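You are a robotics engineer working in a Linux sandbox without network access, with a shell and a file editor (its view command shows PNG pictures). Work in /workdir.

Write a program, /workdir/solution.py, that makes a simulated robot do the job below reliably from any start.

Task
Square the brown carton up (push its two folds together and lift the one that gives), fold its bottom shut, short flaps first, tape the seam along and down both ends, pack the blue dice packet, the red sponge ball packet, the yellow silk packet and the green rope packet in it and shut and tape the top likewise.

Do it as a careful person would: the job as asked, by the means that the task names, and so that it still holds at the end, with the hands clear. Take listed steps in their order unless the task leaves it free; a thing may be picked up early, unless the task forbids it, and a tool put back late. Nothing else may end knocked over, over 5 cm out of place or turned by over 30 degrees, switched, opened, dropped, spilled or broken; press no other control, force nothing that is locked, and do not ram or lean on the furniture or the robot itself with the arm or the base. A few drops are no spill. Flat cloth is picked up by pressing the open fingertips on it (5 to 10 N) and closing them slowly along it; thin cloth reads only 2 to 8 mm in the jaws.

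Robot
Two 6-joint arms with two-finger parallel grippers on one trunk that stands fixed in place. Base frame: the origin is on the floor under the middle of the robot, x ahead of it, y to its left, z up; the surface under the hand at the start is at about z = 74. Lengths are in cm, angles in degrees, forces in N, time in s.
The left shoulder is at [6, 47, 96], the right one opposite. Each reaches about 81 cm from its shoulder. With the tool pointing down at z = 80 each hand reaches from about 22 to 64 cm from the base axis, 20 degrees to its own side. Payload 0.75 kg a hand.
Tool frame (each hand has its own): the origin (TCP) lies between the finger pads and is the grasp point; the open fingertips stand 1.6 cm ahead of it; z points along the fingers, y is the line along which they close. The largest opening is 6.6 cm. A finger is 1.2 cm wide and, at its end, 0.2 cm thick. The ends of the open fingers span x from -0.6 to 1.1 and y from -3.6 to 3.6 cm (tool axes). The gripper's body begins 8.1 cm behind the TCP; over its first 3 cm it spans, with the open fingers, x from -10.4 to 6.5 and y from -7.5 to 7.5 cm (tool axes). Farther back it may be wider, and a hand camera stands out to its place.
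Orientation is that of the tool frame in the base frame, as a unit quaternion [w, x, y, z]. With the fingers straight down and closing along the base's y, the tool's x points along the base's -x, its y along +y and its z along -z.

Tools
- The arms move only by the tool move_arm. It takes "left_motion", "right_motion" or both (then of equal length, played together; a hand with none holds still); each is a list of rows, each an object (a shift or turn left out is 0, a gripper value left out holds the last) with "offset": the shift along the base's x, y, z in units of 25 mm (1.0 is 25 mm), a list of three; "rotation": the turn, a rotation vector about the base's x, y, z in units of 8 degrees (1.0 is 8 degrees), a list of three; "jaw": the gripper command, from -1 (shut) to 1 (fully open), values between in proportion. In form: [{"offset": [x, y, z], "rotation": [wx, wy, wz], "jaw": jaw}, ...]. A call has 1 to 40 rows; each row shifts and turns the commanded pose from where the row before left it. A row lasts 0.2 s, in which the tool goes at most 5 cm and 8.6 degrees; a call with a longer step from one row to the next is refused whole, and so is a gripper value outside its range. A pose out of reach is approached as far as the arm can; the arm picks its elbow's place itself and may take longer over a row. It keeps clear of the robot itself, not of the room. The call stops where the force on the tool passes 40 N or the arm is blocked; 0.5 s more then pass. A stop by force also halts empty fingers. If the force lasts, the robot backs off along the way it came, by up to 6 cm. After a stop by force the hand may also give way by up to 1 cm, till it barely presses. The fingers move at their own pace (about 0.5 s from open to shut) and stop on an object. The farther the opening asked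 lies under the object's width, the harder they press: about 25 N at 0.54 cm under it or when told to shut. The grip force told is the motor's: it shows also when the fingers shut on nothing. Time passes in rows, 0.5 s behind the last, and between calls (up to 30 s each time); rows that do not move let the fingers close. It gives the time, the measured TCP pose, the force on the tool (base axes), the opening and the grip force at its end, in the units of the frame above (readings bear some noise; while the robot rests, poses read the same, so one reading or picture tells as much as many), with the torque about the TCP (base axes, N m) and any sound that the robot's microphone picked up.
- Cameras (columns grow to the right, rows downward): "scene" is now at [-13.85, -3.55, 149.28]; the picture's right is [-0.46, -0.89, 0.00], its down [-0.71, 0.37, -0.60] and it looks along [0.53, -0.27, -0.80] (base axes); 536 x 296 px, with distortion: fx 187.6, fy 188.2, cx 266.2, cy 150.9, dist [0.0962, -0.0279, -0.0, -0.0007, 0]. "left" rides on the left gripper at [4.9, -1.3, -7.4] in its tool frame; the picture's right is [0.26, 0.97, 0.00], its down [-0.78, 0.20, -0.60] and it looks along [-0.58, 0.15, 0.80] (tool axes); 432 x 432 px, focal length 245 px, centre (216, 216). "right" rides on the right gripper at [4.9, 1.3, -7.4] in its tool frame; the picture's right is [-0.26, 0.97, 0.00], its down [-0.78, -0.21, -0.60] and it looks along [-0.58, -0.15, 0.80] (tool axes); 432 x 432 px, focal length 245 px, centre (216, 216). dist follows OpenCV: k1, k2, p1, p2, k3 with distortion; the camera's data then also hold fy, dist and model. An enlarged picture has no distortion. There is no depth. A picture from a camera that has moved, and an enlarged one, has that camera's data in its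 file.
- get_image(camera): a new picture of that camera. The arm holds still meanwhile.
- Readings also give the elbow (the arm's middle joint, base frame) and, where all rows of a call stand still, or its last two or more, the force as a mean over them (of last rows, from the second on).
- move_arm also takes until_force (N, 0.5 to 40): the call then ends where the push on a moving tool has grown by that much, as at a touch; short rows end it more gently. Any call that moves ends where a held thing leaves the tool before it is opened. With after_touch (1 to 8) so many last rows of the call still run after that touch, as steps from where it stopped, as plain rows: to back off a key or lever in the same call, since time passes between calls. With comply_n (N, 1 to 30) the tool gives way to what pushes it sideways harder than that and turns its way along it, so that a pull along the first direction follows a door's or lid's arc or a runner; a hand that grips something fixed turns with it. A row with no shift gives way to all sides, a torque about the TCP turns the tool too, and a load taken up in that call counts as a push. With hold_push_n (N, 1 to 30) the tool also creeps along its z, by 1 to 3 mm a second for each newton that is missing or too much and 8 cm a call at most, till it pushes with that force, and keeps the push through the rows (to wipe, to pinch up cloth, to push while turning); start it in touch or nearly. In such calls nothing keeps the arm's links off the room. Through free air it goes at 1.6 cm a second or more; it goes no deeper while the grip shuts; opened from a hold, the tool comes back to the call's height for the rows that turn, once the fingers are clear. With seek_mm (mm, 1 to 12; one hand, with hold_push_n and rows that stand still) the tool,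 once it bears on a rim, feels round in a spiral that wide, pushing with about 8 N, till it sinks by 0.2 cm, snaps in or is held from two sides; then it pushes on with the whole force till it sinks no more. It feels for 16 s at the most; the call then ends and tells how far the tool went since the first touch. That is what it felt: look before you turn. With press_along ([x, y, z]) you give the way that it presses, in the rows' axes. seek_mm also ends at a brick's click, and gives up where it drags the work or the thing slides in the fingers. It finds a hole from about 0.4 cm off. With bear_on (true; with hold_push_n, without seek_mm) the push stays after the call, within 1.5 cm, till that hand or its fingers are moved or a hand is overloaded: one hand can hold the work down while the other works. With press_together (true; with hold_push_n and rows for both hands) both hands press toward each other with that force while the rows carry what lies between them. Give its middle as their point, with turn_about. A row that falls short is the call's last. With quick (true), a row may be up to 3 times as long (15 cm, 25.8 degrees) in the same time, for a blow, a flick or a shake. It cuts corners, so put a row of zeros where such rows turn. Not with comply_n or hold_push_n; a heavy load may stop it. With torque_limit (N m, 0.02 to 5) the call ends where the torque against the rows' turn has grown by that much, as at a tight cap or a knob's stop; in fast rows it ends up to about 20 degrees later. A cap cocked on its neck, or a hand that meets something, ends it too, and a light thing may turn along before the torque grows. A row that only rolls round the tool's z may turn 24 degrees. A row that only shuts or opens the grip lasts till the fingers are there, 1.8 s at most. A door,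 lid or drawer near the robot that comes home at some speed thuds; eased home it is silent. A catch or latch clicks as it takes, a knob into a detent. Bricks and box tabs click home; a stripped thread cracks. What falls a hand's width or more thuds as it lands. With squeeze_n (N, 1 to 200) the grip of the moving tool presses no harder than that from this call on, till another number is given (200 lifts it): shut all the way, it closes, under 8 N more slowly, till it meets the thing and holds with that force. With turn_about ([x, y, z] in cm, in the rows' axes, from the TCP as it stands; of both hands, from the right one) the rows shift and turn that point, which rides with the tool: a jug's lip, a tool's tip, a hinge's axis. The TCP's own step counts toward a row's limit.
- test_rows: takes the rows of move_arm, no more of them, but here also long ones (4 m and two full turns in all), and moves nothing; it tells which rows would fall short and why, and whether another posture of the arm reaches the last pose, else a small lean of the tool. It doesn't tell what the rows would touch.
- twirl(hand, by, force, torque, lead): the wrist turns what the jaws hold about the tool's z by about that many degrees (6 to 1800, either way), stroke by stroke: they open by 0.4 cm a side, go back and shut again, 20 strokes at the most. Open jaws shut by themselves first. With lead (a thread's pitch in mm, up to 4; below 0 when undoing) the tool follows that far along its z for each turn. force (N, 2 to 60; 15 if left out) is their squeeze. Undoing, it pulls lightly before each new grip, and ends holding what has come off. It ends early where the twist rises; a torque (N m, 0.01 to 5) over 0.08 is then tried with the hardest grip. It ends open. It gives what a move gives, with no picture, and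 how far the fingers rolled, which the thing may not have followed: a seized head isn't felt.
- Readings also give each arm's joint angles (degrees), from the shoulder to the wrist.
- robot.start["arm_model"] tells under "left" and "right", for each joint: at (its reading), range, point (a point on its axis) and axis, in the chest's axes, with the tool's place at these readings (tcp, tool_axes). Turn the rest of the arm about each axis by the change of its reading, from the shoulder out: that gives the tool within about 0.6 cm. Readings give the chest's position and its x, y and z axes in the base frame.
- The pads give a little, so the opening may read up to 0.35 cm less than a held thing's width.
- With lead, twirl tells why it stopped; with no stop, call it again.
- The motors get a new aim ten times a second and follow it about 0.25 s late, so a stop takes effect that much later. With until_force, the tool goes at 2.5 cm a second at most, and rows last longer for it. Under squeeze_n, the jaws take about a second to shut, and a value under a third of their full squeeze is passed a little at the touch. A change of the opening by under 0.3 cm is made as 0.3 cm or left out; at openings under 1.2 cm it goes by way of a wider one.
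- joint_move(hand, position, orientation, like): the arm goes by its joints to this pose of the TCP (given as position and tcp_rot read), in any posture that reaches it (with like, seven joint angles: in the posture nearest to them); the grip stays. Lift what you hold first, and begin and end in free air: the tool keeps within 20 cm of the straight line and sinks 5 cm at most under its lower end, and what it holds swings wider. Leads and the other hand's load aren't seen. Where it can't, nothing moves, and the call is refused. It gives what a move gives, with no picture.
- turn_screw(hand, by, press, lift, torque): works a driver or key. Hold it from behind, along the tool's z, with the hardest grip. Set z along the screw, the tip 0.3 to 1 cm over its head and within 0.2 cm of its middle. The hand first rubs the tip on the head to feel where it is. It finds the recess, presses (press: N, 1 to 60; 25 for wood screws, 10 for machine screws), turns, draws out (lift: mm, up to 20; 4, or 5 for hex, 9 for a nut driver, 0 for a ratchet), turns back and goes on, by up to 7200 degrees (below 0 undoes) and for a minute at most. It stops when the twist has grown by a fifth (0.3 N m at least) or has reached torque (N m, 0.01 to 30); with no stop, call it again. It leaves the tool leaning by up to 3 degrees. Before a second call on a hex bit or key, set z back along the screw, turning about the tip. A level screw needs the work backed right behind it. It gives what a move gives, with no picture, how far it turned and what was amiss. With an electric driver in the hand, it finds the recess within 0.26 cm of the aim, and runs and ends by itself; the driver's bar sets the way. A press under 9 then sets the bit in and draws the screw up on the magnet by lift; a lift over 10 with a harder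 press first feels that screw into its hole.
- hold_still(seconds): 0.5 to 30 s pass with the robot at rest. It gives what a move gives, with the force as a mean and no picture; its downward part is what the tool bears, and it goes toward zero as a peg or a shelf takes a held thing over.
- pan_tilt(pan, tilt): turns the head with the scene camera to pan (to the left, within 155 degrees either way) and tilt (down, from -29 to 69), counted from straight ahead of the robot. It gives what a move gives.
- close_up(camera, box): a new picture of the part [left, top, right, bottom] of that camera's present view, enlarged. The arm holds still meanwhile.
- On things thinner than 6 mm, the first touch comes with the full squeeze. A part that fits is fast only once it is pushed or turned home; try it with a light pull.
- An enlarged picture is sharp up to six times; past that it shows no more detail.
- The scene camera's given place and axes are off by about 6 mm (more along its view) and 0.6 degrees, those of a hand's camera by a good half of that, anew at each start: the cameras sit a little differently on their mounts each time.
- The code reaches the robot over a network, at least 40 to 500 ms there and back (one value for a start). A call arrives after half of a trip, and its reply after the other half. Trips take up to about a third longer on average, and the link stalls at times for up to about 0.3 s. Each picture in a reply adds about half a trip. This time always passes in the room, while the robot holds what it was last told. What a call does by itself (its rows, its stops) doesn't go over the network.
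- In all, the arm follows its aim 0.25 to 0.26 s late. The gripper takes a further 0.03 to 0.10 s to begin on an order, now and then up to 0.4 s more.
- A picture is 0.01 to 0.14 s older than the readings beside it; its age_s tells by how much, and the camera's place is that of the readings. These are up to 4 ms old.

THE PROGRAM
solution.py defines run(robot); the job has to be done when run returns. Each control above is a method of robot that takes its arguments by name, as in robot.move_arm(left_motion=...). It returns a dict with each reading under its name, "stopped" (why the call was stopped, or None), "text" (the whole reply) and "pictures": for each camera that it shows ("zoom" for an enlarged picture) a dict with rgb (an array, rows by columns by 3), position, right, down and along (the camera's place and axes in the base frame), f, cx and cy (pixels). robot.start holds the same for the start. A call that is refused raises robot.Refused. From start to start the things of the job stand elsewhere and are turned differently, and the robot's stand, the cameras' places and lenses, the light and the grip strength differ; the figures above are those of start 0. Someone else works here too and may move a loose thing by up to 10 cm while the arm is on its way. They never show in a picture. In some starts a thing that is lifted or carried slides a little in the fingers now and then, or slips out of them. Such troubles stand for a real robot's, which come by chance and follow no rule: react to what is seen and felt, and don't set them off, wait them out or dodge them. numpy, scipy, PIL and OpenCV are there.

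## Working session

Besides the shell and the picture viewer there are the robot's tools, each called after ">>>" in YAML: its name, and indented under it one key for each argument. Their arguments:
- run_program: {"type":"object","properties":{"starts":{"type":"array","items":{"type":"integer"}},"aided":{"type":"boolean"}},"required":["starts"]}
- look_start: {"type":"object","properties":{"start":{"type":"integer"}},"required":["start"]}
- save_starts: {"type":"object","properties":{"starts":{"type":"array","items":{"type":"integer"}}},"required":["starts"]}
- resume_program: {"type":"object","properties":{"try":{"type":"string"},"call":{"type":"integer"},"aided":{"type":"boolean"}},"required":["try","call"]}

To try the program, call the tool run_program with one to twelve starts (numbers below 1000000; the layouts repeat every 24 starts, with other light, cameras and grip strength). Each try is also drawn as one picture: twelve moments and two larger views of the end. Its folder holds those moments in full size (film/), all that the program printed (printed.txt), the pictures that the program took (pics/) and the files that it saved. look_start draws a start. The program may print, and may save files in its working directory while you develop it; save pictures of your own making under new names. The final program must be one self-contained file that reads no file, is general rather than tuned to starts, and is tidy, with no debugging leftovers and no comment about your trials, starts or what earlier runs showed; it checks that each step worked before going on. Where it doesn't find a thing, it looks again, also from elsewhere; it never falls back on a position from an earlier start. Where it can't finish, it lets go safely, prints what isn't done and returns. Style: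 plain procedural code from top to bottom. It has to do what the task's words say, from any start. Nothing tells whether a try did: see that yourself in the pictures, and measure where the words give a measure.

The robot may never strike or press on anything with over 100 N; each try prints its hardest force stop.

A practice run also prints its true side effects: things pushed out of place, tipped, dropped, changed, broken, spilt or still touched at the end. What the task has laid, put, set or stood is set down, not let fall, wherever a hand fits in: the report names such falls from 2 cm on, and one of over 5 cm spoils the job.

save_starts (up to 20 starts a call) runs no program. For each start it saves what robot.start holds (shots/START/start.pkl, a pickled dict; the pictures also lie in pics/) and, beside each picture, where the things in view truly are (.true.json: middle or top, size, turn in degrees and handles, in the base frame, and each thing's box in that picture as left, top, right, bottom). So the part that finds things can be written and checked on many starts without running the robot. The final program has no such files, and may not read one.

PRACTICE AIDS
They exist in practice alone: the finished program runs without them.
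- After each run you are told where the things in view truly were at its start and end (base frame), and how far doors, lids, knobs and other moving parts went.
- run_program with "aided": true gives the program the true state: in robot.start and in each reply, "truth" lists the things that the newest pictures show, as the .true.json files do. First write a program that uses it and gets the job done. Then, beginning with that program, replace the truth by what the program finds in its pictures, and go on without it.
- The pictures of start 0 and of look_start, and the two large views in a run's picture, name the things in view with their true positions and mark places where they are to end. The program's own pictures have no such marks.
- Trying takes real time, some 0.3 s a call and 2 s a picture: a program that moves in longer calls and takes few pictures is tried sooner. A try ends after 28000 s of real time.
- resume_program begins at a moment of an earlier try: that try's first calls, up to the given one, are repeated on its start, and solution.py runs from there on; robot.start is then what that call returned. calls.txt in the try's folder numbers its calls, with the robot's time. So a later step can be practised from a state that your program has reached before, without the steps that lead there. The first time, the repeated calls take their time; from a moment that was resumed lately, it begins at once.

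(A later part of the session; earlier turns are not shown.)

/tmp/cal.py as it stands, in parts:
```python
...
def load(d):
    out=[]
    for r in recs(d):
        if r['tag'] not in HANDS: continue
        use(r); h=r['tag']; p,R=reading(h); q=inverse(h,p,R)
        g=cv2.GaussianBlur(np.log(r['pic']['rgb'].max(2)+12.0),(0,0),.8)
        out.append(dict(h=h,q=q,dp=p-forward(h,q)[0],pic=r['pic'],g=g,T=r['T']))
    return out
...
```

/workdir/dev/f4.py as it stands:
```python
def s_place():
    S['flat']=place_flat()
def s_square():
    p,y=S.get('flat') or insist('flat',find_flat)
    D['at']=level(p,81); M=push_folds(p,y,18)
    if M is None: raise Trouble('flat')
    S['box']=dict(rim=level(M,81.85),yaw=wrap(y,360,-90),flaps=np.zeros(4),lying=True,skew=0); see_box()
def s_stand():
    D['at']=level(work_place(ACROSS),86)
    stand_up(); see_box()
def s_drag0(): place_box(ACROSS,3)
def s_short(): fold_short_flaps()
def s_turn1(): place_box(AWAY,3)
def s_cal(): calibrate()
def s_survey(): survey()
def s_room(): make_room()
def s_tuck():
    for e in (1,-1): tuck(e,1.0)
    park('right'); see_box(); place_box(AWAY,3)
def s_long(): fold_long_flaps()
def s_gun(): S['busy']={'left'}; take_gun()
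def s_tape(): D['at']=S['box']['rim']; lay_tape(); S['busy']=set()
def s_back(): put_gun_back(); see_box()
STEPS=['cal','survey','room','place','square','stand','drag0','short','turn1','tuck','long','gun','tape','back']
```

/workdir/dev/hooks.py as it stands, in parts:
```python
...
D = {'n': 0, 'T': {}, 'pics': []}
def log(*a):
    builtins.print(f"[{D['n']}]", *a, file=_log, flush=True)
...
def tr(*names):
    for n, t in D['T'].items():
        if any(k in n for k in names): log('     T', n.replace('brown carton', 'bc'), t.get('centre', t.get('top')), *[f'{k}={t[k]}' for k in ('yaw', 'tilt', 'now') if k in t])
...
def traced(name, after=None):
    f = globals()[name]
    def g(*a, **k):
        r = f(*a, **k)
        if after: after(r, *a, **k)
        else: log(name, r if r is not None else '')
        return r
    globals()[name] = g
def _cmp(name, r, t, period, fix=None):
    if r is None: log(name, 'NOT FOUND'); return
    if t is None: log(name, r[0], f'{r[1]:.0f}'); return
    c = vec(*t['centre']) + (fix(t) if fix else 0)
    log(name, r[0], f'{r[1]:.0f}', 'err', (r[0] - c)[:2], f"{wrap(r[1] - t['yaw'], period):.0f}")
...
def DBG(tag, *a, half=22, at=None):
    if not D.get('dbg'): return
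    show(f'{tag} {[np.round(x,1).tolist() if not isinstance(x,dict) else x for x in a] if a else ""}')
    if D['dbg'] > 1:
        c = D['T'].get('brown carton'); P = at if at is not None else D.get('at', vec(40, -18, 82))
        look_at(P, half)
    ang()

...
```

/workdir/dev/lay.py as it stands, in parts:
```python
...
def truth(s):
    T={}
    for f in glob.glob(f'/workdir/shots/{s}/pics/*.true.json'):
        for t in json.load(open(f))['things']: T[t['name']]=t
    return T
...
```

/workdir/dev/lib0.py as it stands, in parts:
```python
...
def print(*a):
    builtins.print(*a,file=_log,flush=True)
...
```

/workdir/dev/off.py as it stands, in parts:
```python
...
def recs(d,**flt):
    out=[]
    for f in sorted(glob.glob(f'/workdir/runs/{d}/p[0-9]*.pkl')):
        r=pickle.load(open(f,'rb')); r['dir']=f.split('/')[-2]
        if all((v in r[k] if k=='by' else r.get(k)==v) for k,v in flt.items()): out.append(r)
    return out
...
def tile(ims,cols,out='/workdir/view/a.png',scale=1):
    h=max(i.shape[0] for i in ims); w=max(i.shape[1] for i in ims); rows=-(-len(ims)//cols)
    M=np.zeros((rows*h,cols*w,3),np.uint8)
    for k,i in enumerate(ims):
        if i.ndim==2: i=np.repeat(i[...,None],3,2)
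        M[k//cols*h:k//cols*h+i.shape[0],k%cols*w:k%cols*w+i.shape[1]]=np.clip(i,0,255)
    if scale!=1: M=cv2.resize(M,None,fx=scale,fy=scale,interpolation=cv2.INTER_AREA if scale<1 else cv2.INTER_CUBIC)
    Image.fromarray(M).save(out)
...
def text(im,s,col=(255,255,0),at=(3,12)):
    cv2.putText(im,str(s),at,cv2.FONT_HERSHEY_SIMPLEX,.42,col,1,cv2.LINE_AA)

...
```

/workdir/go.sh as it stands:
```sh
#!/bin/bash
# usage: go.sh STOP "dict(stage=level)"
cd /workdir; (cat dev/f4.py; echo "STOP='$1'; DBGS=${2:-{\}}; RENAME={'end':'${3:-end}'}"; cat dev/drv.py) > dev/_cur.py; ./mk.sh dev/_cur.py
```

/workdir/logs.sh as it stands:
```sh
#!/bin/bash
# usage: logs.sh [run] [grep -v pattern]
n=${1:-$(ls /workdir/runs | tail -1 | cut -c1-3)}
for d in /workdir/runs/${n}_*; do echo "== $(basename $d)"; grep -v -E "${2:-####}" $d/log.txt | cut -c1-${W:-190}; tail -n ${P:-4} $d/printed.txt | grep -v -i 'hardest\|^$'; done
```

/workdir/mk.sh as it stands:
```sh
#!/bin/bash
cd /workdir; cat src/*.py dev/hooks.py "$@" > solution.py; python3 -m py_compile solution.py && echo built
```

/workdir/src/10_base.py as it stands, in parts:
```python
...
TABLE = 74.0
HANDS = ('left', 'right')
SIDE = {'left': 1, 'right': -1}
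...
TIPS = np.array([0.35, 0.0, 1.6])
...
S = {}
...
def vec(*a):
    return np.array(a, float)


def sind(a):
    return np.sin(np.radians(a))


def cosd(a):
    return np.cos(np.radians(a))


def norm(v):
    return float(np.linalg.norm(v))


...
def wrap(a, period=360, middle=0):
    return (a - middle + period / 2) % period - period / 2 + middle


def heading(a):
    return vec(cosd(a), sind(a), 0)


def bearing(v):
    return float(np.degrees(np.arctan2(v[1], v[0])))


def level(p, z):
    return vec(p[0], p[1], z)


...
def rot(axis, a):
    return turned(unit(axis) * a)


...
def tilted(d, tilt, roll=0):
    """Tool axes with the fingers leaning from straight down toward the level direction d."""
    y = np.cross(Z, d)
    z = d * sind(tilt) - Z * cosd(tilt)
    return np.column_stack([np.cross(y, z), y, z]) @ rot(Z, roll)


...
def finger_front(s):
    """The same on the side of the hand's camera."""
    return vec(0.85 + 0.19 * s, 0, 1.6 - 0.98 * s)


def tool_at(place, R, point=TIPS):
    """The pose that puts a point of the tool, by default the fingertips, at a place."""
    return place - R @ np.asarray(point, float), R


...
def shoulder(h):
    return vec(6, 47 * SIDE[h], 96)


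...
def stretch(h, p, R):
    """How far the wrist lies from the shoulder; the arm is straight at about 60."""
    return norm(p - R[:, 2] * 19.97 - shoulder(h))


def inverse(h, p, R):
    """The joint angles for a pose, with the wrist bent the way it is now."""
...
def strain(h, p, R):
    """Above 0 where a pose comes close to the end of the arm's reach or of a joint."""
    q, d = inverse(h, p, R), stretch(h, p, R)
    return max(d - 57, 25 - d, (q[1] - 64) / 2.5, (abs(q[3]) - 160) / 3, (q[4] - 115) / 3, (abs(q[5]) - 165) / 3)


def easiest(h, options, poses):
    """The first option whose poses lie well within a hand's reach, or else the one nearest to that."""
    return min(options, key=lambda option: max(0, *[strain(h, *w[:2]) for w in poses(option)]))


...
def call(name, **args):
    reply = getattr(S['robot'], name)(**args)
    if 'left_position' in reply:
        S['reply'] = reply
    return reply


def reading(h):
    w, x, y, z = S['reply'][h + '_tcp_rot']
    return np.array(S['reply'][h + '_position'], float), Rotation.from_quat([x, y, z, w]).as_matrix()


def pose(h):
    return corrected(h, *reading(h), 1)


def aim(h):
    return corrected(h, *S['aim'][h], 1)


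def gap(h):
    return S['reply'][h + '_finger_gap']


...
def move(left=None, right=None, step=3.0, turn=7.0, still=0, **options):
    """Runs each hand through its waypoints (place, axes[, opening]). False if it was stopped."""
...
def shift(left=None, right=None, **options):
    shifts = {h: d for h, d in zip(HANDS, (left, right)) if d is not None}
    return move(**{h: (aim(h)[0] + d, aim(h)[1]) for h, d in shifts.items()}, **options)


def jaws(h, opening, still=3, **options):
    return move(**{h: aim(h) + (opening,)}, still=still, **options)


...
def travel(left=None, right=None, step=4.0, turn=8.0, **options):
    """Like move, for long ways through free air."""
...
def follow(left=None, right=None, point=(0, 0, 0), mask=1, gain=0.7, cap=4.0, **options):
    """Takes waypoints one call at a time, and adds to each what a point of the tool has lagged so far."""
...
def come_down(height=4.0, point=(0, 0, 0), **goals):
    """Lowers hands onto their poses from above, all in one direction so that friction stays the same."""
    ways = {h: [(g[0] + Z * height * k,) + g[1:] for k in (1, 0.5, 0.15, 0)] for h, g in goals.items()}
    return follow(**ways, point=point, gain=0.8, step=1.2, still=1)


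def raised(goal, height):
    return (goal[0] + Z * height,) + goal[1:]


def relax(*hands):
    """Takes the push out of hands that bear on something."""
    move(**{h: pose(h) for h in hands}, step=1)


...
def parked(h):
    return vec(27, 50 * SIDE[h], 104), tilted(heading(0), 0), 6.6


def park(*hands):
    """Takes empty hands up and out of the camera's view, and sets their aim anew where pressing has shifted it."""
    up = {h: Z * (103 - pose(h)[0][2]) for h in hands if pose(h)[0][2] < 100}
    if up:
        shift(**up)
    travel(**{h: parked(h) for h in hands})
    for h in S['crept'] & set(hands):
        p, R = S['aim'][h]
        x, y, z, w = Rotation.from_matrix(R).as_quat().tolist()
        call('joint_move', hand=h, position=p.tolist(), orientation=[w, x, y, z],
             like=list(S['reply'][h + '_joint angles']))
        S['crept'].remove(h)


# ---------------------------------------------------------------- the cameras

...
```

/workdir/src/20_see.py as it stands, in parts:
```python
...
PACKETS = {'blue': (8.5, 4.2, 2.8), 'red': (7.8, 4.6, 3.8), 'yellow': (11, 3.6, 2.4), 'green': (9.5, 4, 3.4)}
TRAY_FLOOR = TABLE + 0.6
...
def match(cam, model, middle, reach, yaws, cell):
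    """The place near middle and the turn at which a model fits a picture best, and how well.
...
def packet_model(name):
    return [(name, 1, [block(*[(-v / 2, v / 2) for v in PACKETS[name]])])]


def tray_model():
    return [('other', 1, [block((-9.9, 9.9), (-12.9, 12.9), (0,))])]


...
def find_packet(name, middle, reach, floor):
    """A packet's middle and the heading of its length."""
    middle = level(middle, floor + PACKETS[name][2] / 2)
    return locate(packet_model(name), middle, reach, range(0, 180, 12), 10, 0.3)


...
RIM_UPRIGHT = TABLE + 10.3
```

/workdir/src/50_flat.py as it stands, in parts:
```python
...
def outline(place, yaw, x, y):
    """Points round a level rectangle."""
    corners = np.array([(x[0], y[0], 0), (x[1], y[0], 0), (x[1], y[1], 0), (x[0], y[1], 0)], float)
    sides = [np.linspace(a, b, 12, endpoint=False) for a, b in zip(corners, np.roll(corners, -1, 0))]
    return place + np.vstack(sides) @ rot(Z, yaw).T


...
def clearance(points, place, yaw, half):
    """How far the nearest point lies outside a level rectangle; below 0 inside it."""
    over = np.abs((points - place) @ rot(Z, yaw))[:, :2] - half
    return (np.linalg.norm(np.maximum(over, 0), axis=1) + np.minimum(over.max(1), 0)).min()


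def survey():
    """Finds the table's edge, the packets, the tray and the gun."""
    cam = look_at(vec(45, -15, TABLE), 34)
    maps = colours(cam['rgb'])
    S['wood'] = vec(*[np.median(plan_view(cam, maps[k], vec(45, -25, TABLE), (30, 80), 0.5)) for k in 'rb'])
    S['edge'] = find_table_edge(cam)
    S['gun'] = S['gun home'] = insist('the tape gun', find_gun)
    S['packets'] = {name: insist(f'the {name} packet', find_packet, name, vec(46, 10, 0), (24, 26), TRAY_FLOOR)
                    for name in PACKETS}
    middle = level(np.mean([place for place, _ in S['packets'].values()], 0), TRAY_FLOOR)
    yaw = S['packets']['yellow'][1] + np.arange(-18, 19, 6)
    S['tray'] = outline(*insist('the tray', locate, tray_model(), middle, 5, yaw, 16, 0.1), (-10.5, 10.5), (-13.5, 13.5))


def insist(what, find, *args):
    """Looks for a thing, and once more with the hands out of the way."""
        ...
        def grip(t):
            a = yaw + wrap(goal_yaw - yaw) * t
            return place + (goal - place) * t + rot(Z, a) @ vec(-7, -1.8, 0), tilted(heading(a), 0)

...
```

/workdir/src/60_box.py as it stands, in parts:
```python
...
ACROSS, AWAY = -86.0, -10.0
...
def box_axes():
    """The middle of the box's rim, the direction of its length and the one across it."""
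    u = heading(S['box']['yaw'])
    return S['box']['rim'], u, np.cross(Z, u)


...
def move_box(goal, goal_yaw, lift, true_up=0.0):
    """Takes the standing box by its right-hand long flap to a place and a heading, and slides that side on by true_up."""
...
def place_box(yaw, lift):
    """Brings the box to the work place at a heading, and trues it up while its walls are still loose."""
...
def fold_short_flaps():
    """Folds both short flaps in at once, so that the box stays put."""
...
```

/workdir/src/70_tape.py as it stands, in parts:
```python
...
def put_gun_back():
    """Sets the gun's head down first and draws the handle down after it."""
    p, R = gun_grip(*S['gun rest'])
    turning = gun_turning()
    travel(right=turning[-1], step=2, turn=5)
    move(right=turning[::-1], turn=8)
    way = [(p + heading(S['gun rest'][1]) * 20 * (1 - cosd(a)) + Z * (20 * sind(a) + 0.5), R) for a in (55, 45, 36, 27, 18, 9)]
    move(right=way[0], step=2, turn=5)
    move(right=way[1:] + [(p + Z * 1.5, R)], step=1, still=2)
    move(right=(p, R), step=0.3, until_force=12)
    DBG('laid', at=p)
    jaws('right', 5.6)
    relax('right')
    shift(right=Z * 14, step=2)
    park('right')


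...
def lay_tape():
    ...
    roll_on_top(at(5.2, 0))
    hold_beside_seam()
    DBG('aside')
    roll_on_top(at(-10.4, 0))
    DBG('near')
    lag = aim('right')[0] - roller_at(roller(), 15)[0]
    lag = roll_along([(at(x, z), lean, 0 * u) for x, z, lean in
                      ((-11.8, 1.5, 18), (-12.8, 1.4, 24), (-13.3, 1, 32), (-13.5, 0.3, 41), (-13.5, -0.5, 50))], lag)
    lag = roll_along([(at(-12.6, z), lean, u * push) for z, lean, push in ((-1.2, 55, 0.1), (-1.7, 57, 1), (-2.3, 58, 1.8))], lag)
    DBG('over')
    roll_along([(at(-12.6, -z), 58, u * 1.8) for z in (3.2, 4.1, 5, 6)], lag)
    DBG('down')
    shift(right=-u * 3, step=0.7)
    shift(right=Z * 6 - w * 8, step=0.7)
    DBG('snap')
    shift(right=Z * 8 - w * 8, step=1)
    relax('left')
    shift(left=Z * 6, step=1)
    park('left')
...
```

>>> resume_program:
  try: "070_start4"
  call: 257
  aided: true

```text
start 4: the program ran to its end; ended at 763 s after 198 calls; force stops 1, the hardest at 41 N; side effects: none; picture: runs/080_start4/film.png
truly, at the start (base frame, cm): blue dice packet middle [50.9, 4.5, 76.0], turned 3.0 degrees; brown carton inside top [34.7, -18.7, 81.8], turned -8.0 degrees; red sponge ball packet middle [45.3, 11.0, 76.5], turned -2.0 degrees; yellow silk packet middle [50.3, 17.6, 75.8], turned 2.0 degrees; green rope packet middle [46.2, 23.8, 76.3], turned -3.0 degrees; brown carton left bottom flap middle [30.7, -22.3, 74.8], turned to 0.0 degrees (shut 90.0, open 0.0); brown carton front bottom flap middle [34.1, -23.1, 74.2], turned to 0.0 degrees (shut 90.0, open 0.0); brown carton left wall middle [31.8, -13.9, 74.8], turned to 2.0 degrees (shut 90.0, open 0.0); brown carton back bottom flap middle [49.0, -25.1, 75.1], turned to 0.0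 degrees (shut 90.0, open 0.0); brown carton back wall middle [50.2, -16.3, 75.1], turned to 178.0 degrees (shut 90.0, open 0.0); brown carton left top flap middle [33.0, -5.4, 74.8], turned to 0.0 degrees (shut 90.0, open 0.0); brown carton front top flap middle [36.5, -5.5, 74.2], turned to 0.0 degrees (shut 90.0, open 0.0); brown carton back top flap middle [51.3, -7.5, 75.1], turned to 0.0 degrees (shut 90.0, open 0.0); red tape gun middle [44.4, -43.8, 76.9], turned 17.0 degrees; stock tray middle [48.3, 14.0, 74.6], turned 0.0 degrees; carton leaflet middle [74.7, -12.8, 87.3], turned -89.0 degrees
truly, at the end (base frame, cm): brown carton middle [38.2, -21.3, 86.6], turned -14.0 degrees; blue dice packet middle [50.9, 4.5, 76.0], turned 3.0 degrees; brown carton inside top [40.1, -13.8, 91.1], turned -14.0 degrees; red sponge ball packet middle [45.3, 11.0, 76.5], turned -2.0 degrees; yellow silk packet middle [50.3, 17.6, 75.8], turned 2.0 degrees; green rope packet middle [46.2, 23.8, 76.3], turned -3.0 degrees; red tape gun middle [45.2, -51.3, 76.9], turned 17.0 degrees; brown carton front bottom flap middle [39.2, -17.6, 91.7], turned to 90.6 degrees (shut 90.0, open 0.0); red t-shirt middle [59.4, 42.7, 79.0], its own corners (two of the hem, then the upper outer ends) [[55.1, 32.8, 74.6], [56.9, 36.0, 74.5], [63.4, 33.0, 77.4], [61.9, 33.0, 74.8]], the middle of its top edge [61.6, 48.5, 82.3], 12% lying open; brown carton front top flap middle [38.3, -21.2, 77.8], turned to 0.7 degrees (shut 90.0, open 0.0); brown carton left bottom flap middle [32.9, -12.0, 90.8], turned to 98.1 degrees (shut 90.0, open 0.0); washing basket middle [60.0, 43.0, 78.2], turned -180.0 degrees; brown carton left wall middle [29.2, -11.1, 86.6], turned to 90.4 degrees (shut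 90.0, open 0.0); brown carton back bottom flap middle [40.9, -10.0, 91.7], turned to 89.8 degrees (shut 90.0, open 0.0)
truly, parts that move: brown carton left bottom flap turns from 90 (shut) to 0 (open) degrees: 0 at the start, 0 to 172 on the way, 98.1 at the end; brown carton front bottom flap turns from 90 (shut) to 0 (open) degrees: 0 at the start, -3.9 to 90.9 on the way, 90.6 at the end; brown carton left wall turns from 90 (shut) to 0 (open) degrees: 2 at the start, 2 to 91.7 on the way, 90.4 at the end; brown carton back bottom flap turns from 90 (shut) to 0 (open) degrees: 0 at the start, 0 to 90.8 on the way, 89.8 at the end; brown carton back wall turns from 90 (shut) to 0 (open) degrees: 178 at the start, 88.3 to 178 on the way, 89.6 at the end; brown carton left top flap turns from 90 (shut) to 0 (open) degrees: 0 at the start, 0 to 0 on the way, 0 at the end; brown carton front top flap turns from 90 (shut) to 0 (open) degrees: 0 at the start, -6.9 to 4.8 on the way, 0.7 at the end; brown carton back top flap turns from 90 (shut) to 0 (open) degrees: 0 at the start, -0.5 to 11.2 on the way, 2 at the end
```

```bash
cd /workdir && W=150 ./logs.sh "" '     A |heard: rip|\] (in|tucked|open) '; python3 - <<'EOF'
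exec(open('/workdir/dev/off.py').read())
R=[r for r in recs('080*') if r['stage'] in('tape','back')]
R=R[-22::2]+R[-1:]
ims=[]
for r in R:
    im=r['pic']['rgb'][:,100:440].copy(); text(im,r['n']); ims.append(im)
tile(ims,6,scale=.8)
EOF
```

```text
== 080_start4
[257] 070_start4 tuck 0.06
[287] box [ 38.1 -15.3  91.6] -9 [97.6 98.5  0.5 -1.4] skew 3 tilt 90 z 86.6
[301] carried  t=528.4 | l p[ 27.1  49.7 104.8] e[ 0.1 -0.3  0.8] a1.4 F[0.  0.  0.1] g6.6 | r p[ 38.8 -21.2  98.2] e[ 0.3 -0.   0.4] a1.5 F[ 1.3 -0.1
[307] box [ 40.4 -14.5  91.6] -11 [97.5 98.2  0.5 -1. ] skew 3 tilt 90 z 86.6
[307] #### ck long t=536.4
[339] #### ck gun t=587.7
[341] gun [ 45.7 -51.   76.9] 17 err [1.2 0.4] -1
[351] #### ck tape t=618.7
[352] box [ 40.3 -13.4  91.6] -15 [100.8  98.1  89.2  90.9] skew -0 tilt 90 z 86.6
[354] gun in hand [18.8  3.5  7.4] gx [0.89, 0.02, 0.46] model [14.4  3.2 13.4] [0.71, 0.0, 0.71]
[356] gun in hand [18.8  3.4  7. ] gx [0.89, 0.03, 0.45] model [14.4  3.2 13.4] [0.71, 0.0, 0.71]
[362]   roll [12.6 -0.  -5.3] 8 est [13.4  0.  -6.7] lag [-0.4  0.5  1.9] F [15 11 -4] true [13.4  0.1 -6.6] box [38.4, -20.8, 86.6] -15.0 90
[364]   roll [12.6 -0.  -5.3] 8 est [12.5 -0.1 -5.8] lag [-0.7  0.6  2.2] F [17 11 -4] true [12.5 -0.1 -5.8] box [38.4, -20.8, 86.6] -15.0 90
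[366]   roll [12.6 -0.  -5.3] 8 est [12.4 -0.5 -5.4] lag [-1.2  0.8  2.3] F [18 10 -5] true [12.5 -0.5 -5.3] box [38.4, -20.8, 86.6] -15.0 90
[368]   roll [12.6 -0.  -5.3] 8 est [11.8 -0.6 -5.3] lag [-1.7  1.2  2.3] F [19 10 -4] true [12.6 -0.5 -5.2] box [38.4, -20.8, 86.6] -15.0 90
[368] wall  t=638.3 | l p[ 35.4 -13.4  93.9] e[ 0.5 -0.7  2.6] a3.0 F[ 1.  -2.1 11.9] g6.58 | r p[ 52.1 -13.8 106.5] e[ 1.7 -1.1 -2.3] a2.7 F[21.1  5.
[371]   roll [12.6 -0.  -4. ] 8 est [11.7 -0.6 -4.6] lag [-1.9  1.6  2.6] F [  9   2 -12] true [12.3 -0.4 -4.5] box [38.4, -20.9, 86.6] -15.0 90
[373]   roll [12.6 -0.  -2.6] 8 est [11.6 -0.2 -2.8] lag [-2.1  1.7  2.7] F [  7   2 -11] true [12.5 -0.1 -2.7] box [38.4, -20.9, 86.6] -14.0 90
[375]   roll [12.6 -0.  -1.2] 8 est [11.6  0.1 -1.3] lag [-2.2  1.7  2.8] F [  8   3 -12] true [12.3  0.3 -1.3] box [38.3, -20.9, 86.6] -14.0 90
[377]   roll [11.8 -0.   0. ] 10 est [10.5  0.8  1. ] lag [-1.9  1.2  2.2] F [13  7 -2] true [11.4  1.   1.1] box [38.3, -20.9, 86.6] -14.0 90
[379]   roll [11.6 -0.   1. ] 12 est [10.6  0.8  1. ] lag [-1.6  0.7  2.2] F [15 12  0] true [11.5  0.8  1.1] box [38.3, -20.9, 86.6] -14.0 90
[381]   roll [10.8  0.   1.7] 14 est [9.3 0.7 1.6] lag [-0.7  0.3  2.3] F [14 11 -2] true [10.1  0.9  1.7] box [38.3, -20.9, 86.6] -14.0 90
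[383]   roll [9.8 0.  1.7] 15 est [9.  0.2 1.6] lag [-0.2  0.2  2.3] F [14 12  0] true [9.8 0.4 1.7] box [38.3, -20.9, 86.6] -14.0 90
[383] rim  t=651.3 | l p[ 35.2 -13.5  93.9] e[ 0.3 -0.8  2.6] a3.0 F[ 1.5 -1.1 11.7] g6.58 | r p[ 48.4 -12.3 113.3] e[ 0.9  0.2 -2.4] a3.1 F[16.4  7.6
[386]   roll [ 4.4 -0.   0. ] 15 est [6.5 0.1 1.5] lag [0. 0. 0.] F [11  9  3] true [7.1 0.4 1.7] box [38.3, -20.9, 86.6] -14.0 90
[388]   roll [ 4.4 -0.   0. ] 15 est [4.3 0.3 1.5] lag [0. 0. 0.] F [10  8  4] true [4.9 0.5 1.7] box [38.3, -20.9, 86.6] -14.0 90
[396] aside  t=669.8 | l p[41.8 -7.8 94. ] e[ 0.6 -0.5  2.2] a2.2 F[ 3.4 -3.1 11. ] g0.0 | r p[ 42.8 -11.2 113.2] e[ 0.7  0.1 -2.5] a0.8 F[6.6 2.3 1.7
[399]   roll [-11.2  -0.    0. ] 15 est [1.2 0.1 1.4] lag [0. 0. 0.] F [9 8 5] true [1.9 0.3 1.6] box [38.3, -21.1, 86.6] -14.0 90
[401]   roll [-11.2  -0.    0. ] 15 est [-2.3  0.1  1.4] lag [0. 0. 0.] F [7 7 5] true [-1.7  0.5  1.6] box [38.3, -21.1, 86.6] -14.0 90
[403]   roll [-11.2  -0.    0. ] 15 est [-5.9  0.1  1.4] lag [0. 0. 0.] F [6 9 5] true [-5.3  0.5  1.6] box [38.3, -21.1, 86.6] -14.0 90
[405]   roll [-11.2  -0.    0. ] 15 est [-9.4  0.   1.3] lag [0. 0. 0.] F [6 8 4] true [-8.9  0.5  1.5] box [38.3, -21.2, 86.6] -14.0 90
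[407]   roll [-11.2  -0.    0. ] 15 est [-11.2   0.1   1.3] lag [0. 0. 0.] F [5 9 5] true [-10.6   0.6   1.5] box [38.3, -21.2, 86.6] -14.0 90
[407] near  t=680.2 | l p[41.8 -7.8 94. ] e[ 0.7 -0.5  2.2] a2.1 F[ 1.5 -0.5 11.4] g0.0 | r p[ 27.4  -7.3 113. ] e[ 0.7  0.2 -2.7] a1.4 F[6.7 7.3 5.3]
[410]   roll [-12.6   0.    1.5] 18 est [-13.7  -0.5   0.3] lag [-0.4  0.   3.4] F [ 2 11  0] true [-13.1   0.    0.6] box [38.3, -21.2, 86.6] -14.0 9
[412]   roll [-13.6  -0.    1.4] 24 est [-14.2  -0.1   1. ] lag [-0.1  0.1  3.6] F [ 2  8 -3] true [-13.6   0.6   1.3] box [38.3, -21.2, 86.6] -14.0 9
[414]   roll [-14.1  -0.    1. ] 32 est [-14.3   0.1   1.5] lag [ 0.  -0.   3.3] F [1 0 0] true [-13.8   0.6   1.9] box [38.3, -21.2, 86.6] -14.0 90
[416]   roll [-14.3   0.    0.3] 41 est [-14.6  -0.1   0.4] lag [0.2 0.1 3.3] F [1 0 2] true [-14.2   0.7   0.9] box [38.3, -21.2, 86.6] -14.0 90
[418]   roll [-14.3   0.   -0.5] 50 est [-14.2  -0.1  -0.6] lag [0.2 0.1 3.3] F [ 0 -1  1] true [-14.1   0.7  -0.3] box [38.3, -21.2, 86.6] -14.0 90
[420]   roll [-13.4   0.   -1.2] 55 est [-13.3  -0.   -1.2] lag [-0.1  0.1  3.3] F [1 0 3] true [-13.2   0.7  -0.8] box [38.3, -21.2, 86.6] -14.0 90
[422]   roll [-13.4   0.   -1.7] 57 est [-12.8  -0.   -1.7] lag [-0.1  0.1  3.3] F [0 2 2] true [-12.8   0.8  -1.5] box [38.3, -21.2, 86.6] -14.0 90
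[424]   roll [-13.4   0.   -2.3] 58 est [-12.6  -0.   -2.6] lag [0.1 0.1 3.5] F [-1  0  2] true [-12.9   0.9  -2.7] box [38.3, -21.2, 86.6] -14.0 90
[424] over  t=698.5 | l p[41.8 -7.8 94. ] e[ 0.7 -0.4  2.2] a2.2 F[ 0.6 -0.4 10.7] g0.0 | r p[ 14.4  -4.  102.8] e[-0.3 -0.  -2.9] a2.4 F[-1.4  0.5  1
[427]   roll [-13.4   0.   -3.2] 58 est [-12.6   0.   -3.4] lag [0.4 0.1 3.6] F [-3  0  3] true [-12.9   1.   -3.5] box [38.3, -21.2, 86.6] -14.0 90
[429]   roll [-13.4   0.   -4.1] 58 est [-12.1   0.1  -4. ] lag [0.4 0.1 3.5] F [-1  0  3] true [-12.9   0.7  -4.6] box [38.3, -21.2, 86.6] -14.0 90
[431]   roll [-13.4   0.   -5. ] 58 est [-12.1   0.1  -5. ] lag [0.3 0.  3.5] F [-3  0  2] true [-12.9   0.8  -5.7] box [38.3, -21.2, 86.6] -14.0 90
[433]   roll [-13.4   0.   -6. ] 58 est [-12.1   0.1  -6.1] lag [ 0.2 -0.   3.6] F [-1  1  3] true [-12.9   0.6  -6.7] box [38.3, -21.2, 86.6] -14.0 9
[433] down  t=705.2 | l p[41.9 -7.7 94. ] e[ 0.7 -0.4  2.1] a2.2 F[-0.9 -0.1 10.6] g0.0 | r p[14.9 -4.  99.3] e[-0.2  0.1 -3. ] a2.4 F[-0.8  1.7  2.6]
[436] snap  t=711.5 | l p[41.9 -7.7 94. ] e[ 0.7 -0.4  2.1] a2.2 F[-0.7  0.8 10.2] g0.0 | r p[ 10.3 -10.8 104.8] e[ 0.2  0.3 -3.4] a1.3 F[-2.4 10.7 -6
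[438]   >> heard: snap
[442] taped  t=724.2 | l p[ 27.8  49.7 104.8] e[ 0.8 -0.3  0.8] a1.5 F[8.5 1.2 3.4] g6.6 | r p[  8.4 -18.8 112.9] e[ 0.3  0.  -3.3] a0.8 F[-0.3  3.2 -
[443] #### ck back t=724.2
[448] laid  t=749.0 | l p[ 27.6  49.8 104.7] e[ 0.6 -0.2  0.7] a1.4 F[1.9 0.8 2.7] g6.6 | r p[ 41.2 -54.1  76. ] e[0. 0. 0.] a0.0 F[ 0.3 -0.1  4. ] g1
[455] box [ 40.  -13.8  91.6] -14 [97.8 98.1 89.8 90.6] skew -0 tilt 90 z 89.2
[455] #### ck end t=762.6
```

View /workdir/view/a.png

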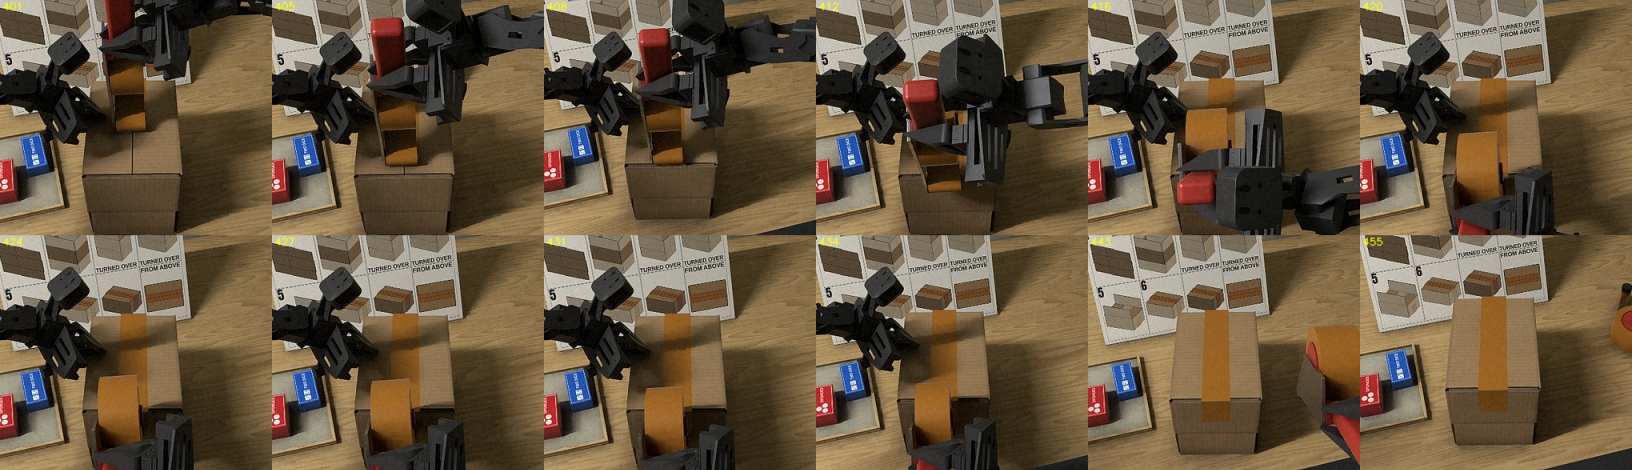

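```bash
cd /workdir && cat > /tmp/a.py <<'EOF'
exec(open('/workdir/dev/off.py').read())
S['reply']={h+'_joint angles':[0,0,0,0,0,50,0] for h in HANDS}
np.set_printoptions(precision=0)
for y,yaw in ((-13.5,-10),(-22,-10),(-13.5,-20),(-13.5,0)):
  u=heading(yaw); w=np.cross(Z,u); B=vec(40.5,y,84.8)
  for h in HANDS:
    s=SIDE[h]; print(y,yaw,h,end=' ')
    for roll,tilt,dz in ((180,55,0),(180,90,9),(270,90,9),(360,90,7),(360,55,-4)):
        p,R=tool_at(B+Z*dz+s*w*7.85,tilted(-s*w,tilt,roll*s)); print(inverse(h,p,R)[3:],f'{stretch(h,p,R):.0f}',end=' ')
    print()
EOF
python3 /tmp/a.py; python3 -c "
import pickle;r=pickle.load(open('/workdir/shots/0/start.pkl','rb'));print([j['range'] for j in r['arm_model']['left']['joints']] if 'joints' in r['arm_model']['left'] else r['arm_model']['left'].keys())"
```

```text
-13.5 -10 left [-68.  49. -80.] 52 [-108.   67.  -50.] 51 [-107.   67.   39.] 51 [-108.   68.  131.] 51 [-70.  47. 104.] 53 
-13.5 -10 right [90. 48. 40.] 31 [107.  83.  23.] 30 [107.  82. -66.] 30 [ 108.   83. -160.] 30 [  96.   48. -148.] 31 
-22 -10 left [ -56.   51. -101.] 59 [-106.   58.  -61.] 56 [-105.   58.   28.] 57 [-107.   59.  120.] 56 [-58.  49.  82.] 59 
-22 -10 right [78. 56. 37.] 30 [92. 89. 24.] 30 [ 92.  89. -65.] 30 [  92.   89. -159.] 30 [  83.   54. -150.] 30 
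-13.5 -20 left [-60.  62. -83.] 57 [-98.  75. -62.] 55 [-97.  75.  26.] 56 [-98.  76. 119.] 55 [-62.  61.  99.] 57 
-13.5 -20 right [108.  41.  33.] 27 [122.  80.  15.] 25 [122.  80. -74.] 26 [ 123.   82. -167.] 25 [ 115.   43. -157.] 28 
-13.5 0 left [-77.  36. -76.] 49 [-122.   61.  -38.] 47 [-121.   61.   51.] 47 [-122.   62.  143.] 47 [-82.  35. 110.] 49 
-13.5 0 right [76. 55. 45.] 35 [96. 87. 30.] 35 [ 96.  87. -59.] 35 [  96.   87. -152.] 35 [  80.   54. -142.] 36 
dict_keys(['at', 'range', 'point', 'axis', 'slides', 'tcp', 'tool_axes'])
```

```bash
cd /workdir && cat > /tmp/a.py <<'EOF'
import sys; sys.path.insert(0,'/workdir/dev')
from lay import *
for s in range(24):
    T=truth(s); tr=T['stock tray']
    pk=sorted([(t['centre'][1],n[0],t) for n,t in T.items() if 'packet' in n],key=lambda x:x[0])
    g=T.get('red tape gun',{'centre':[0,0]})
    print(s,'tray',np.round(tr['centre'][:2]).astype(int),int(tr['yaw']),' '.join(f"{c}({t['centre'][0]:.0f},{t['centre'][1]:.0f},{t['yaw']:.0f})" for _,c,t in pk),'gun',np.round(g['centre'][:2]).astype(int))
EOF
python3 /tmp/a.py; python3 -c "
import pickle;r=pickle.load(open('/workdir/shots/0/start.pkl','rb'));print(r['arm_model']['left']['range'])"
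```

```text
0 tray [41  6] -99 y(44,3,-97) b(31,5,-96) g(51,6,-102) r(38,9,-101) gun [ 48 -57]
1 tray [50 16] 1 b(52,6,4) r(47,13,-1) y(52,19,3) g(48,26,-2) gun [ 54 -47]
2 tray [50 24] -85 b(41,21,-82) y(54,23,-83) r(47,27,-87) g(60,27,-88) gun [0 0]
3 tray [48 16] 102 g(39,12,99) r(52,14,100) y(44,17,104) b(57,20,105) gun [ 51 -48]
4 tray [48 14] 0 b(51,4,3) r(45,11,-2) y(50,18,2) g(46,24,-3) gun [ 44 -44]
5 tray [50 18] -96 y(54,15,-94) b(40,16,-93) g(60,19,-99) r(47,21,-98) gun [0 0]
6 tray [44 20] 175 g(45,10,172) y(42,16,177) r(47,23,173) b(42,30,178) gun [ 51 -43]
7 tray [49 10] 89 r(52,7,87) g(39,8,86) y(45,12,91) b(58,12,92) gun [0 0]
8 tray [40 16] -97 y(44,14,-95) b(31,15,-94) g(50,17,-100) r(38,20,-99) gun [ 48 -50]
[[-175.0, 175.0], [-104.0, 70.0], [0.0, 0.0], [2.0, 178.0], [-175.0, 175.0], [-105.0, 126.0], [-175.0, 175.0]]Traceback (most recent call last):
  File "/tmp/a.py", line 4, in <module>
    T=truth(s); tr=T['stock tray']
                   ~^^^^^^^^^^^^^^
KeyError: 'stock tray'
```

```bash
cd /workdir && sed -i "s/range(24)/range(9,24)/; s/tr=T\['stock tray'\]/tr=T.get('stock tray',dict(centre=[0,0],yaw=0))/" /tmp/a.py; python3 /tmp/a.py
```

```text
9 tray [0 0] 0 g(44,-0,100) r(57,2,101) y(49,5,105) b(62,8,106) gun [ 56 -58]
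10 tray [56  8] -94 y(59,5,-92) b(46,6,-91) g(66,9,-97) r(53,11,-96) gun [0 0]
11 tray [52 18] 77 r(54,14,75) b(62,18,80) g(42,18,74) y(49,21,79) gun [0 0]
12 tray [0 0] 0 b(40,5,-84) y(53,6,-85) g(59,10,-90) r(46,10,-89) gun [0 0]
13 tray [39 13] 105 g(30,9,102) r(43,11,103) y(35,14,107) b(48,18,108) gun [ 48 -46]
14 tray [0 0] 0 y(55,13,-103) g(62,15,-108) b(42,16,-102) r(50,19,-107) gun [0 0]
15 tray [44 17] -97 y(48,14,-95) b(35,16,-94) g(54,18,-100) r(42,20,-99) gun [ 48 -48]
16 tray [44 10] -87 b(35,8,-84) y(48,9,-85) g(54,13,-90) r(41,13,-89) gun [ 52 -51]
17 tray [43 10] 102 g(34,6,99) r(46,8,100) y(39,11,104) b(52,14,105) gun [ 48 -54]
18 tray [50 21] 102 g(41,17,99) r(54,19,100) y(46,22,104) b(59,25,105) gun [0 0]
19 tray [37 14] -3 b(39,4,0) r(34,11,-5) y(40,18,-1) g(36,24,-6) gun [ 51 -58]
20 tray [40 14] -90 b(30,11,-87) y(43,12,-88) g(50,16,-93) r(37,17,-92) gun [ 43 -49]
21 tray [44 21] -89 b(34,19,-86) y(47,19,-87) g(54,24,-92) r(41,24,-91) gun [ 44 -38]
22 tray [39 18] -90 b(30,15,-87) y(43,16,-88) g(49,20,-93) r(36,20,-92) gun [0 0]
23 tray [45 19] -91 b(36,16,-88) y(49,17,-89) g(55,20,-94) r(42,22,-93) gun [ 49 -41]
```

```bash
cd /workdir && python3 - <<'EOF'
s=open('src/10_base.py').read()
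a=s.index("def park(*hands):"); b=s.index("# ---------------------------------------------------------------- the cameras")
s=s[:a]+'''def reset_aim(h):
    """Sets a hand's aim anew in free air, as pressing with a set force shifts it by an unknown way."""
    if h in S['crept']:
        p, R = S['aim'][h]
        x, y, z, w = Rotation.from_matrix(R).as_quat().tolist()
        call('joint_move', hand=h, position=p.tolist(), orientation=[w, x, y, z],
             like=list(S['reply'][h + '_joint angles']))
        S['crept'].remove(h)


def park(*hands):
    """Takes empty hands up and out of the camera's view."""
    up = {h: Z * (103 - pose(h)[0][2]) for h in hands if pose(h)[0][2] < 100}
    if up:
        shift(**up)
    travel(**{h: parked(h) for h in hands})
    for h in hands:
        reset_aim(h)


'''+s[b:]
s+='''

def hand_view(h):
    """A picture from a hand's camera, placed by where that hand truly is."""
    picture = call('get_image', camera=h)['pictures'][h]
    (p, R), (q, Q) = reading(h), pose(h)
    axes = np.column_stack([picture['right'], picture['down'], picture['along']])
    return dict(picture, place=q + Q @ R.T @ (picture['position'] - p), axes=Q @ R.T @ axes)
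'''
open('src/10_base.py','w').write(s)
s=open('src/70_tape.py').read()
s=s.replace("""    travel(right=turning[-1], step=2, turn=5)
""","""    travel(right=turning[-1], step=2, turn=5)
    reset_aim('right')
""")
s=s.replace("((-1.2, 55, 0.1), (-1.7, 57, 1), (-2.3, 58, 1.8))","((-1.2, 55, 0.3), (-1.7, 57, 1.4), (-2.3, 58, 2.4))").replace("58, u * 1.8) for z","58, u * 2.4) for z")
open('src/70_tape.py','w').write(s)
s=open('src/60_box.py').read()
s+='''

def turn_over():
    """Lifts the box between the open fingertips of both hands and turns it the right way up."""
    rim, u, w = box_axes()
    middle = level(rim, TABLE + 10.8)

    def at(h, roll, tilt, height, off=0.0):
        return tool_at(middle + Z * height + w * SIDE[h] * (7.85 + off), tilted(-w * SIDE[h], tilt, roll * SIDE[h])) + (6.6,)

    def carry(*points, **options):
        ways = {h: [(aim(h)[0] + at(h, *p)[0] - at(h, *points[0])[0], at(h, *p)[1]) for p in points[1:]] for h in HANDS}
        move(**ways, hold_push_n=6, press_together=True, **options)
        DBG(points[-1])

    travel(**{h: at(h, 180, 55, 17, 5) for h in HANDS})
    come_down(8, **{h: at(h, 180, 55, 0, 1.8) for h in HANDS}, point=TIPS)
    shift(left=-w * 2.3, right=w * 2.3, step=0.5, still=2)
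    DBG('touch')
    carry((180, 55, 0), (180, 55, 0), still=6)
    carry((180, 55, 0), (180, 72, 5), (180, 90, 9), step=1, turn=4)
    carry((180, 90, 9), (225, 90, 9), (270, 90, 9), (315, 90, 9), (360, 90, 7))
    carry((0, 90, 7), (0, 74, 2), (0, 56, -2), step=1, turn=4)
    carry((0, 56, -2), (0, 54, -4), step=0.5, still=2)
    shift(left=w * 5, right=-w * 5, step=0.7)
    shift(left=w * 3 + Z * 16, right=Z * 16 - w * 3, step=2)
    park(*HANDS)
    S['box'].update(rim=level(rim, RIM_UPRIGHT), flaps=np.zeros(4), skew=0.0)
    see_box()


def spread_long_flaps():
    """Bends both long flaps outward at once, to let a hand into the box."""
    rim, u, w = box_axes()
    axes = {'left': tilted(heading(-80), 40), 'right': tilted(w, 42)}

    def at(h, angle, above=0.1):
        edge = rim + w * SIDE[h] * (7.65 + 7.4 * sind(angle)) + Z * (7.4 * cosd(angle) + above)
        return tool_at(edge, axes[h], finger_front(3)) + (0,)

    travel(**{h: at(h, -8, 6) for h in HANDS})
    come_down(3, **{h: at(h, -8, 0.7) for h in HANDS}, point=TIPS)
    follow(**{h: [at(h, a) for a in np.linspace(0, 58, 8)] for h in HANDS}, gain=0.6, step=0.7)
    DBG('spread')
    relax(*HANDS)
    shift(left=Z * 7, right=Z * 7, step=1.5)
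    park(*HANDS)
    S['box']['flaps'][2:] = -35
    see_box()
'''
open('src/60_box.py','w').write(s)
open('src/80_pack.py','w').write('''

# ---------------------------------------------------------------- packing

# The corner of the box that each packet goes to, along and across it. The two low ones share an end.
CORNERS = {'yellow': (1, 1), 'blue': (1, -1), 'red': (-1, 1), 'green': (-1, -1)}
BOX_FLOOR = TABLE + 0.75


def handover_place():
    """The spot beside the tray where the left hand sets packets down for the right one, and their heading there."""
    def cost(p):
        yaw = bearing(p - shoulder('left'))
        faults = [1.5 - clearance(S['tray'], p, yaw, (5.5, 4)), S['edge'] + 7 - p[0],
                  strain('left', p, tilted(heading(yaw), 30)) / 3, strain('right', p, tilted(heading(yaw), 8)) + 1]
        return np.maximum(faults, 0).sum() - 0.05 * p[1]

    p = min((vec(x, y, TABLE + 2.5) for x in range(30, 46) for y in range(-22, 1)), key=cost)
    return level(p, TABLE), bearing(p - shoulder('left'))


def grip_height(name):
    """How far above a packet's middle the jaws take it."""
    height = PACKETS[name][2]
    return max(height - 0.9, 2.1) - height / 2


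def floor_at(place):
    return TRAY_FLOOR if clearance([place], *S['tray place'], (10.5, 13.5)) < 0 else TABLE


def packet_near(h, name, place, yaw):
    """A packet as a hand's camera sees it near a place, or None."""
    cam = hand_view(h)
    place, yaw, _ = match(cam, packet_model(name), place, 4, yaw + np.arange(-30, 31, 6), 0.2)
    place, yaw, score = match(cam, packet_model(name), place, 1, yaw + np.arange(-5, 5.1, 1), 0.1)
    return (place, yaw) if score > 0.45 else None


def holds(h, name):
    return abs(gap(h) - PACKETS[name][1]) < 0.9


def pick(h, name, found, grip):
    """Looks at a packet from close by, takes it in the pose that grip gives and lifts it. True if it is held."""
    width = PACKETS[name][1]
    for _ in range(3):
        p, R = grip(*found)
        travel(**{h: [(level(p - R[:, 2] * 7, 98), R, 6.6), (p - R[:, 2] * 7, R)]}, still=1)
        before, found = found, packet_near(h, name, *found)
        if found is None or norm(found[0] - before[0]) < 2.5:
            break
    if found is None:
        return False
    p, R = grip(*found)
    follow(**{h: [(p - R[:, 2] * k, R, min(6.6, width + 1.9)) for k in (5.5, 4, 3, 1.2, 0)]}, gain=0.8, step=1.2, still=1)
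    DBG('down', at=p, half=14)
    jaws(h, 0, 4)
    if not holds(h, name):
        jaws(h, 6.6)
    shift(**{h: Z * 3}, step=1)
    shift(**{h: Z * 7}, step=2)
    return holds(h, name)


def set_down(h, name, goal, height):
    """Lowers a held packet from a height onto its place and lets go."""
    follow(**{h: [raised(goal, z) for z in (height, height - 1.5, 3, 1.5)]}, gain=0.8, step=1.2, still=1)
    shift(**{h: Z * (goal[0] - pose(h)[0])[2]}, step=0.4, until_force=14)
    DBG('set', at=goal[0], half=20)
    jaws(h, PACKETS[name][1] + 1.1)
    shift(**{h: -goal[1][:, 2] * 4}, step=1)


def fetch(name, found):
    """Brings a packet to the handover spot with the left hand."""
    spot, spot_yaw = S['handover']

    def taking(option, place, yaw):
        tilt, twist, lean, back = option
        yaw = wrap(yaw, 180, bearing(place - shoulder('left')))
        side = np.sign(wrap(bearing(place - shoulder('left')) - yaw))
        d = heading(yaw + side * twist)
        return place + Z * grip_height(name) - heading(yaw) * back, rot(d, side * lean) @ tilted(d, tilt)

    def leaving(option):
        height = PACKETS[name][2] / 2 + grip_height(name)
        return spot + Z * height - heading(spot_yaw) * option[3], tilted(heading(spot_yaw), option[0])

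    options = [(tilt, 0, 0, 0) for tilt in range(20, 41, 4)] + [(40 + 6 * k, 15 * k, 12 * k, 2 * min(1, 2 * k)) for k in np.linspace(0.1, 1, 10)]
    option = easiest('left', options, lambda o: [taking(o, *found), leaving(o)])
    DBG('fetch', option)
    if pick('left', name, found, lambda *packet: taking(option, *packet)):
        travel(left=raised(leaving(option), 9), step=3, turn=6)
        if holds('left', name):
            set_down('left', name, leaving(option), 7)
    park('left')


def put_in(name, found):
    """Takes a packet with the right hand and sets it down in its corner of the box."""
    rim, u, w = box_axes()
    (along, across), (length, width, height) = CORNERS[name], PACKETS[name]
    goal = (level(rim + u * along * 3.8 + w * across * 3, BOX_FLOOR + height / 2 + grip_height(name) + 0.6),
            rot(u, across * 14) @ tilted(-along * u, -8))

    def taking(turn, place, yaw):
        d = heading(wrap(yaw, 180, turn))
        return place + Z * grip_height(name) + d * (6.15 - length / 2), tilted(d, -8)

    turn = easiest('right', (found[1], found[1] + 180), lambda t: [taking(t, *found)])
    if pick('right', name, found, lambda *packet: taking(turn, *packet)):
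        shift(right=Z * (99 - aim('right')[0][2]), step=2)
        travel(right=raised(goal, 21), step=3, turn=6)
        if holds('right', name):
            set_down('right', name, goal, 11)
            shift(right=Z * 16, step=2)
    park('right')
''')
s=open('src/50_flat.py').read()
s=s.replace("""    S['tray'] = outline(*insist('the tray', locate, tray_model(), middle, 5, yaw, 16, 0.1), (-10.5, 10.5), (-13.5, 13.5))""","""    S['tray place'] = insist('the tray', locate, tray_model(), middle, 5, yaw, 16, 0.1)
    S['tray'] = outline(*S['tray place'], (-10.5, 10.5), (-13.5, 13.5))""")
open('src/50_flat.py','w').write(s)
s=open('dev/f4.py').read()
s=s.replace("STEPS=['cal','survey','room','place','square','stand','drag0','short','turn1','tuck','long','gun','tape','back']","""def s_flip(): D['at']=level(S['box']['rim'],87); place_box(AWAY,3) if 0 else 0; turn_over()
def s_flare(): spread_long_flaps()
def s_topack():
    S['handover']=handover_place(); log('handover',S['handover'])
    move_box(vec(42,S['handover'][0][1]-21.5,0),ACROSS,3)
def s_pack():
    for name in sorted(PACKETS,key=lambda n:norm(S['packets'][n][0]-shoulder('left'))):
        fetch(name,find_packet(name,S['packets'][name][0],10,TRAY_FLOOR))
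        put_in(name,find_packet(name,S['handover'][0],5,TABLE))
    see_box(); tr('packet')
def s_drag1(): place_box(ACROSS,0.3)
def s_short2(): D['at']=S['box']['rim']; fold_short_flaps()
def s_turn2(): place_box(AWAY,0.3)
def s_tuck2(): s_tuck()
def s_long2(): s_long()
def s_gun2(): s_gun()
def s_tape2(): s_tape()
def s_back2(): s_back()
STEPS=['cal','survey','room','place','square','stand','drag0','short','turn1','tuck','long','gun','tape','back','flip','flare','topack','pack','drag1','short2','turn2','tuck2','long2','gun2','tape2','back2']""")
open('dev/f4.py','w').write(s)
s=open('dev/hooks.py').read()
s+='''
traced('packet_near', lambda r, h, n, *a: _cmp(h + ' sees ' + n, r, ([t for k, t in D['T'].items() if k.startswith(n) and 'packet' in k] or [None])[0], 180))
'''
open('dev/hooks.py','w').write(s)
EOF
./go.sh pack "dict(flip=2,flare=2,topack=2,pack=2)" flip
```

```text
built
```

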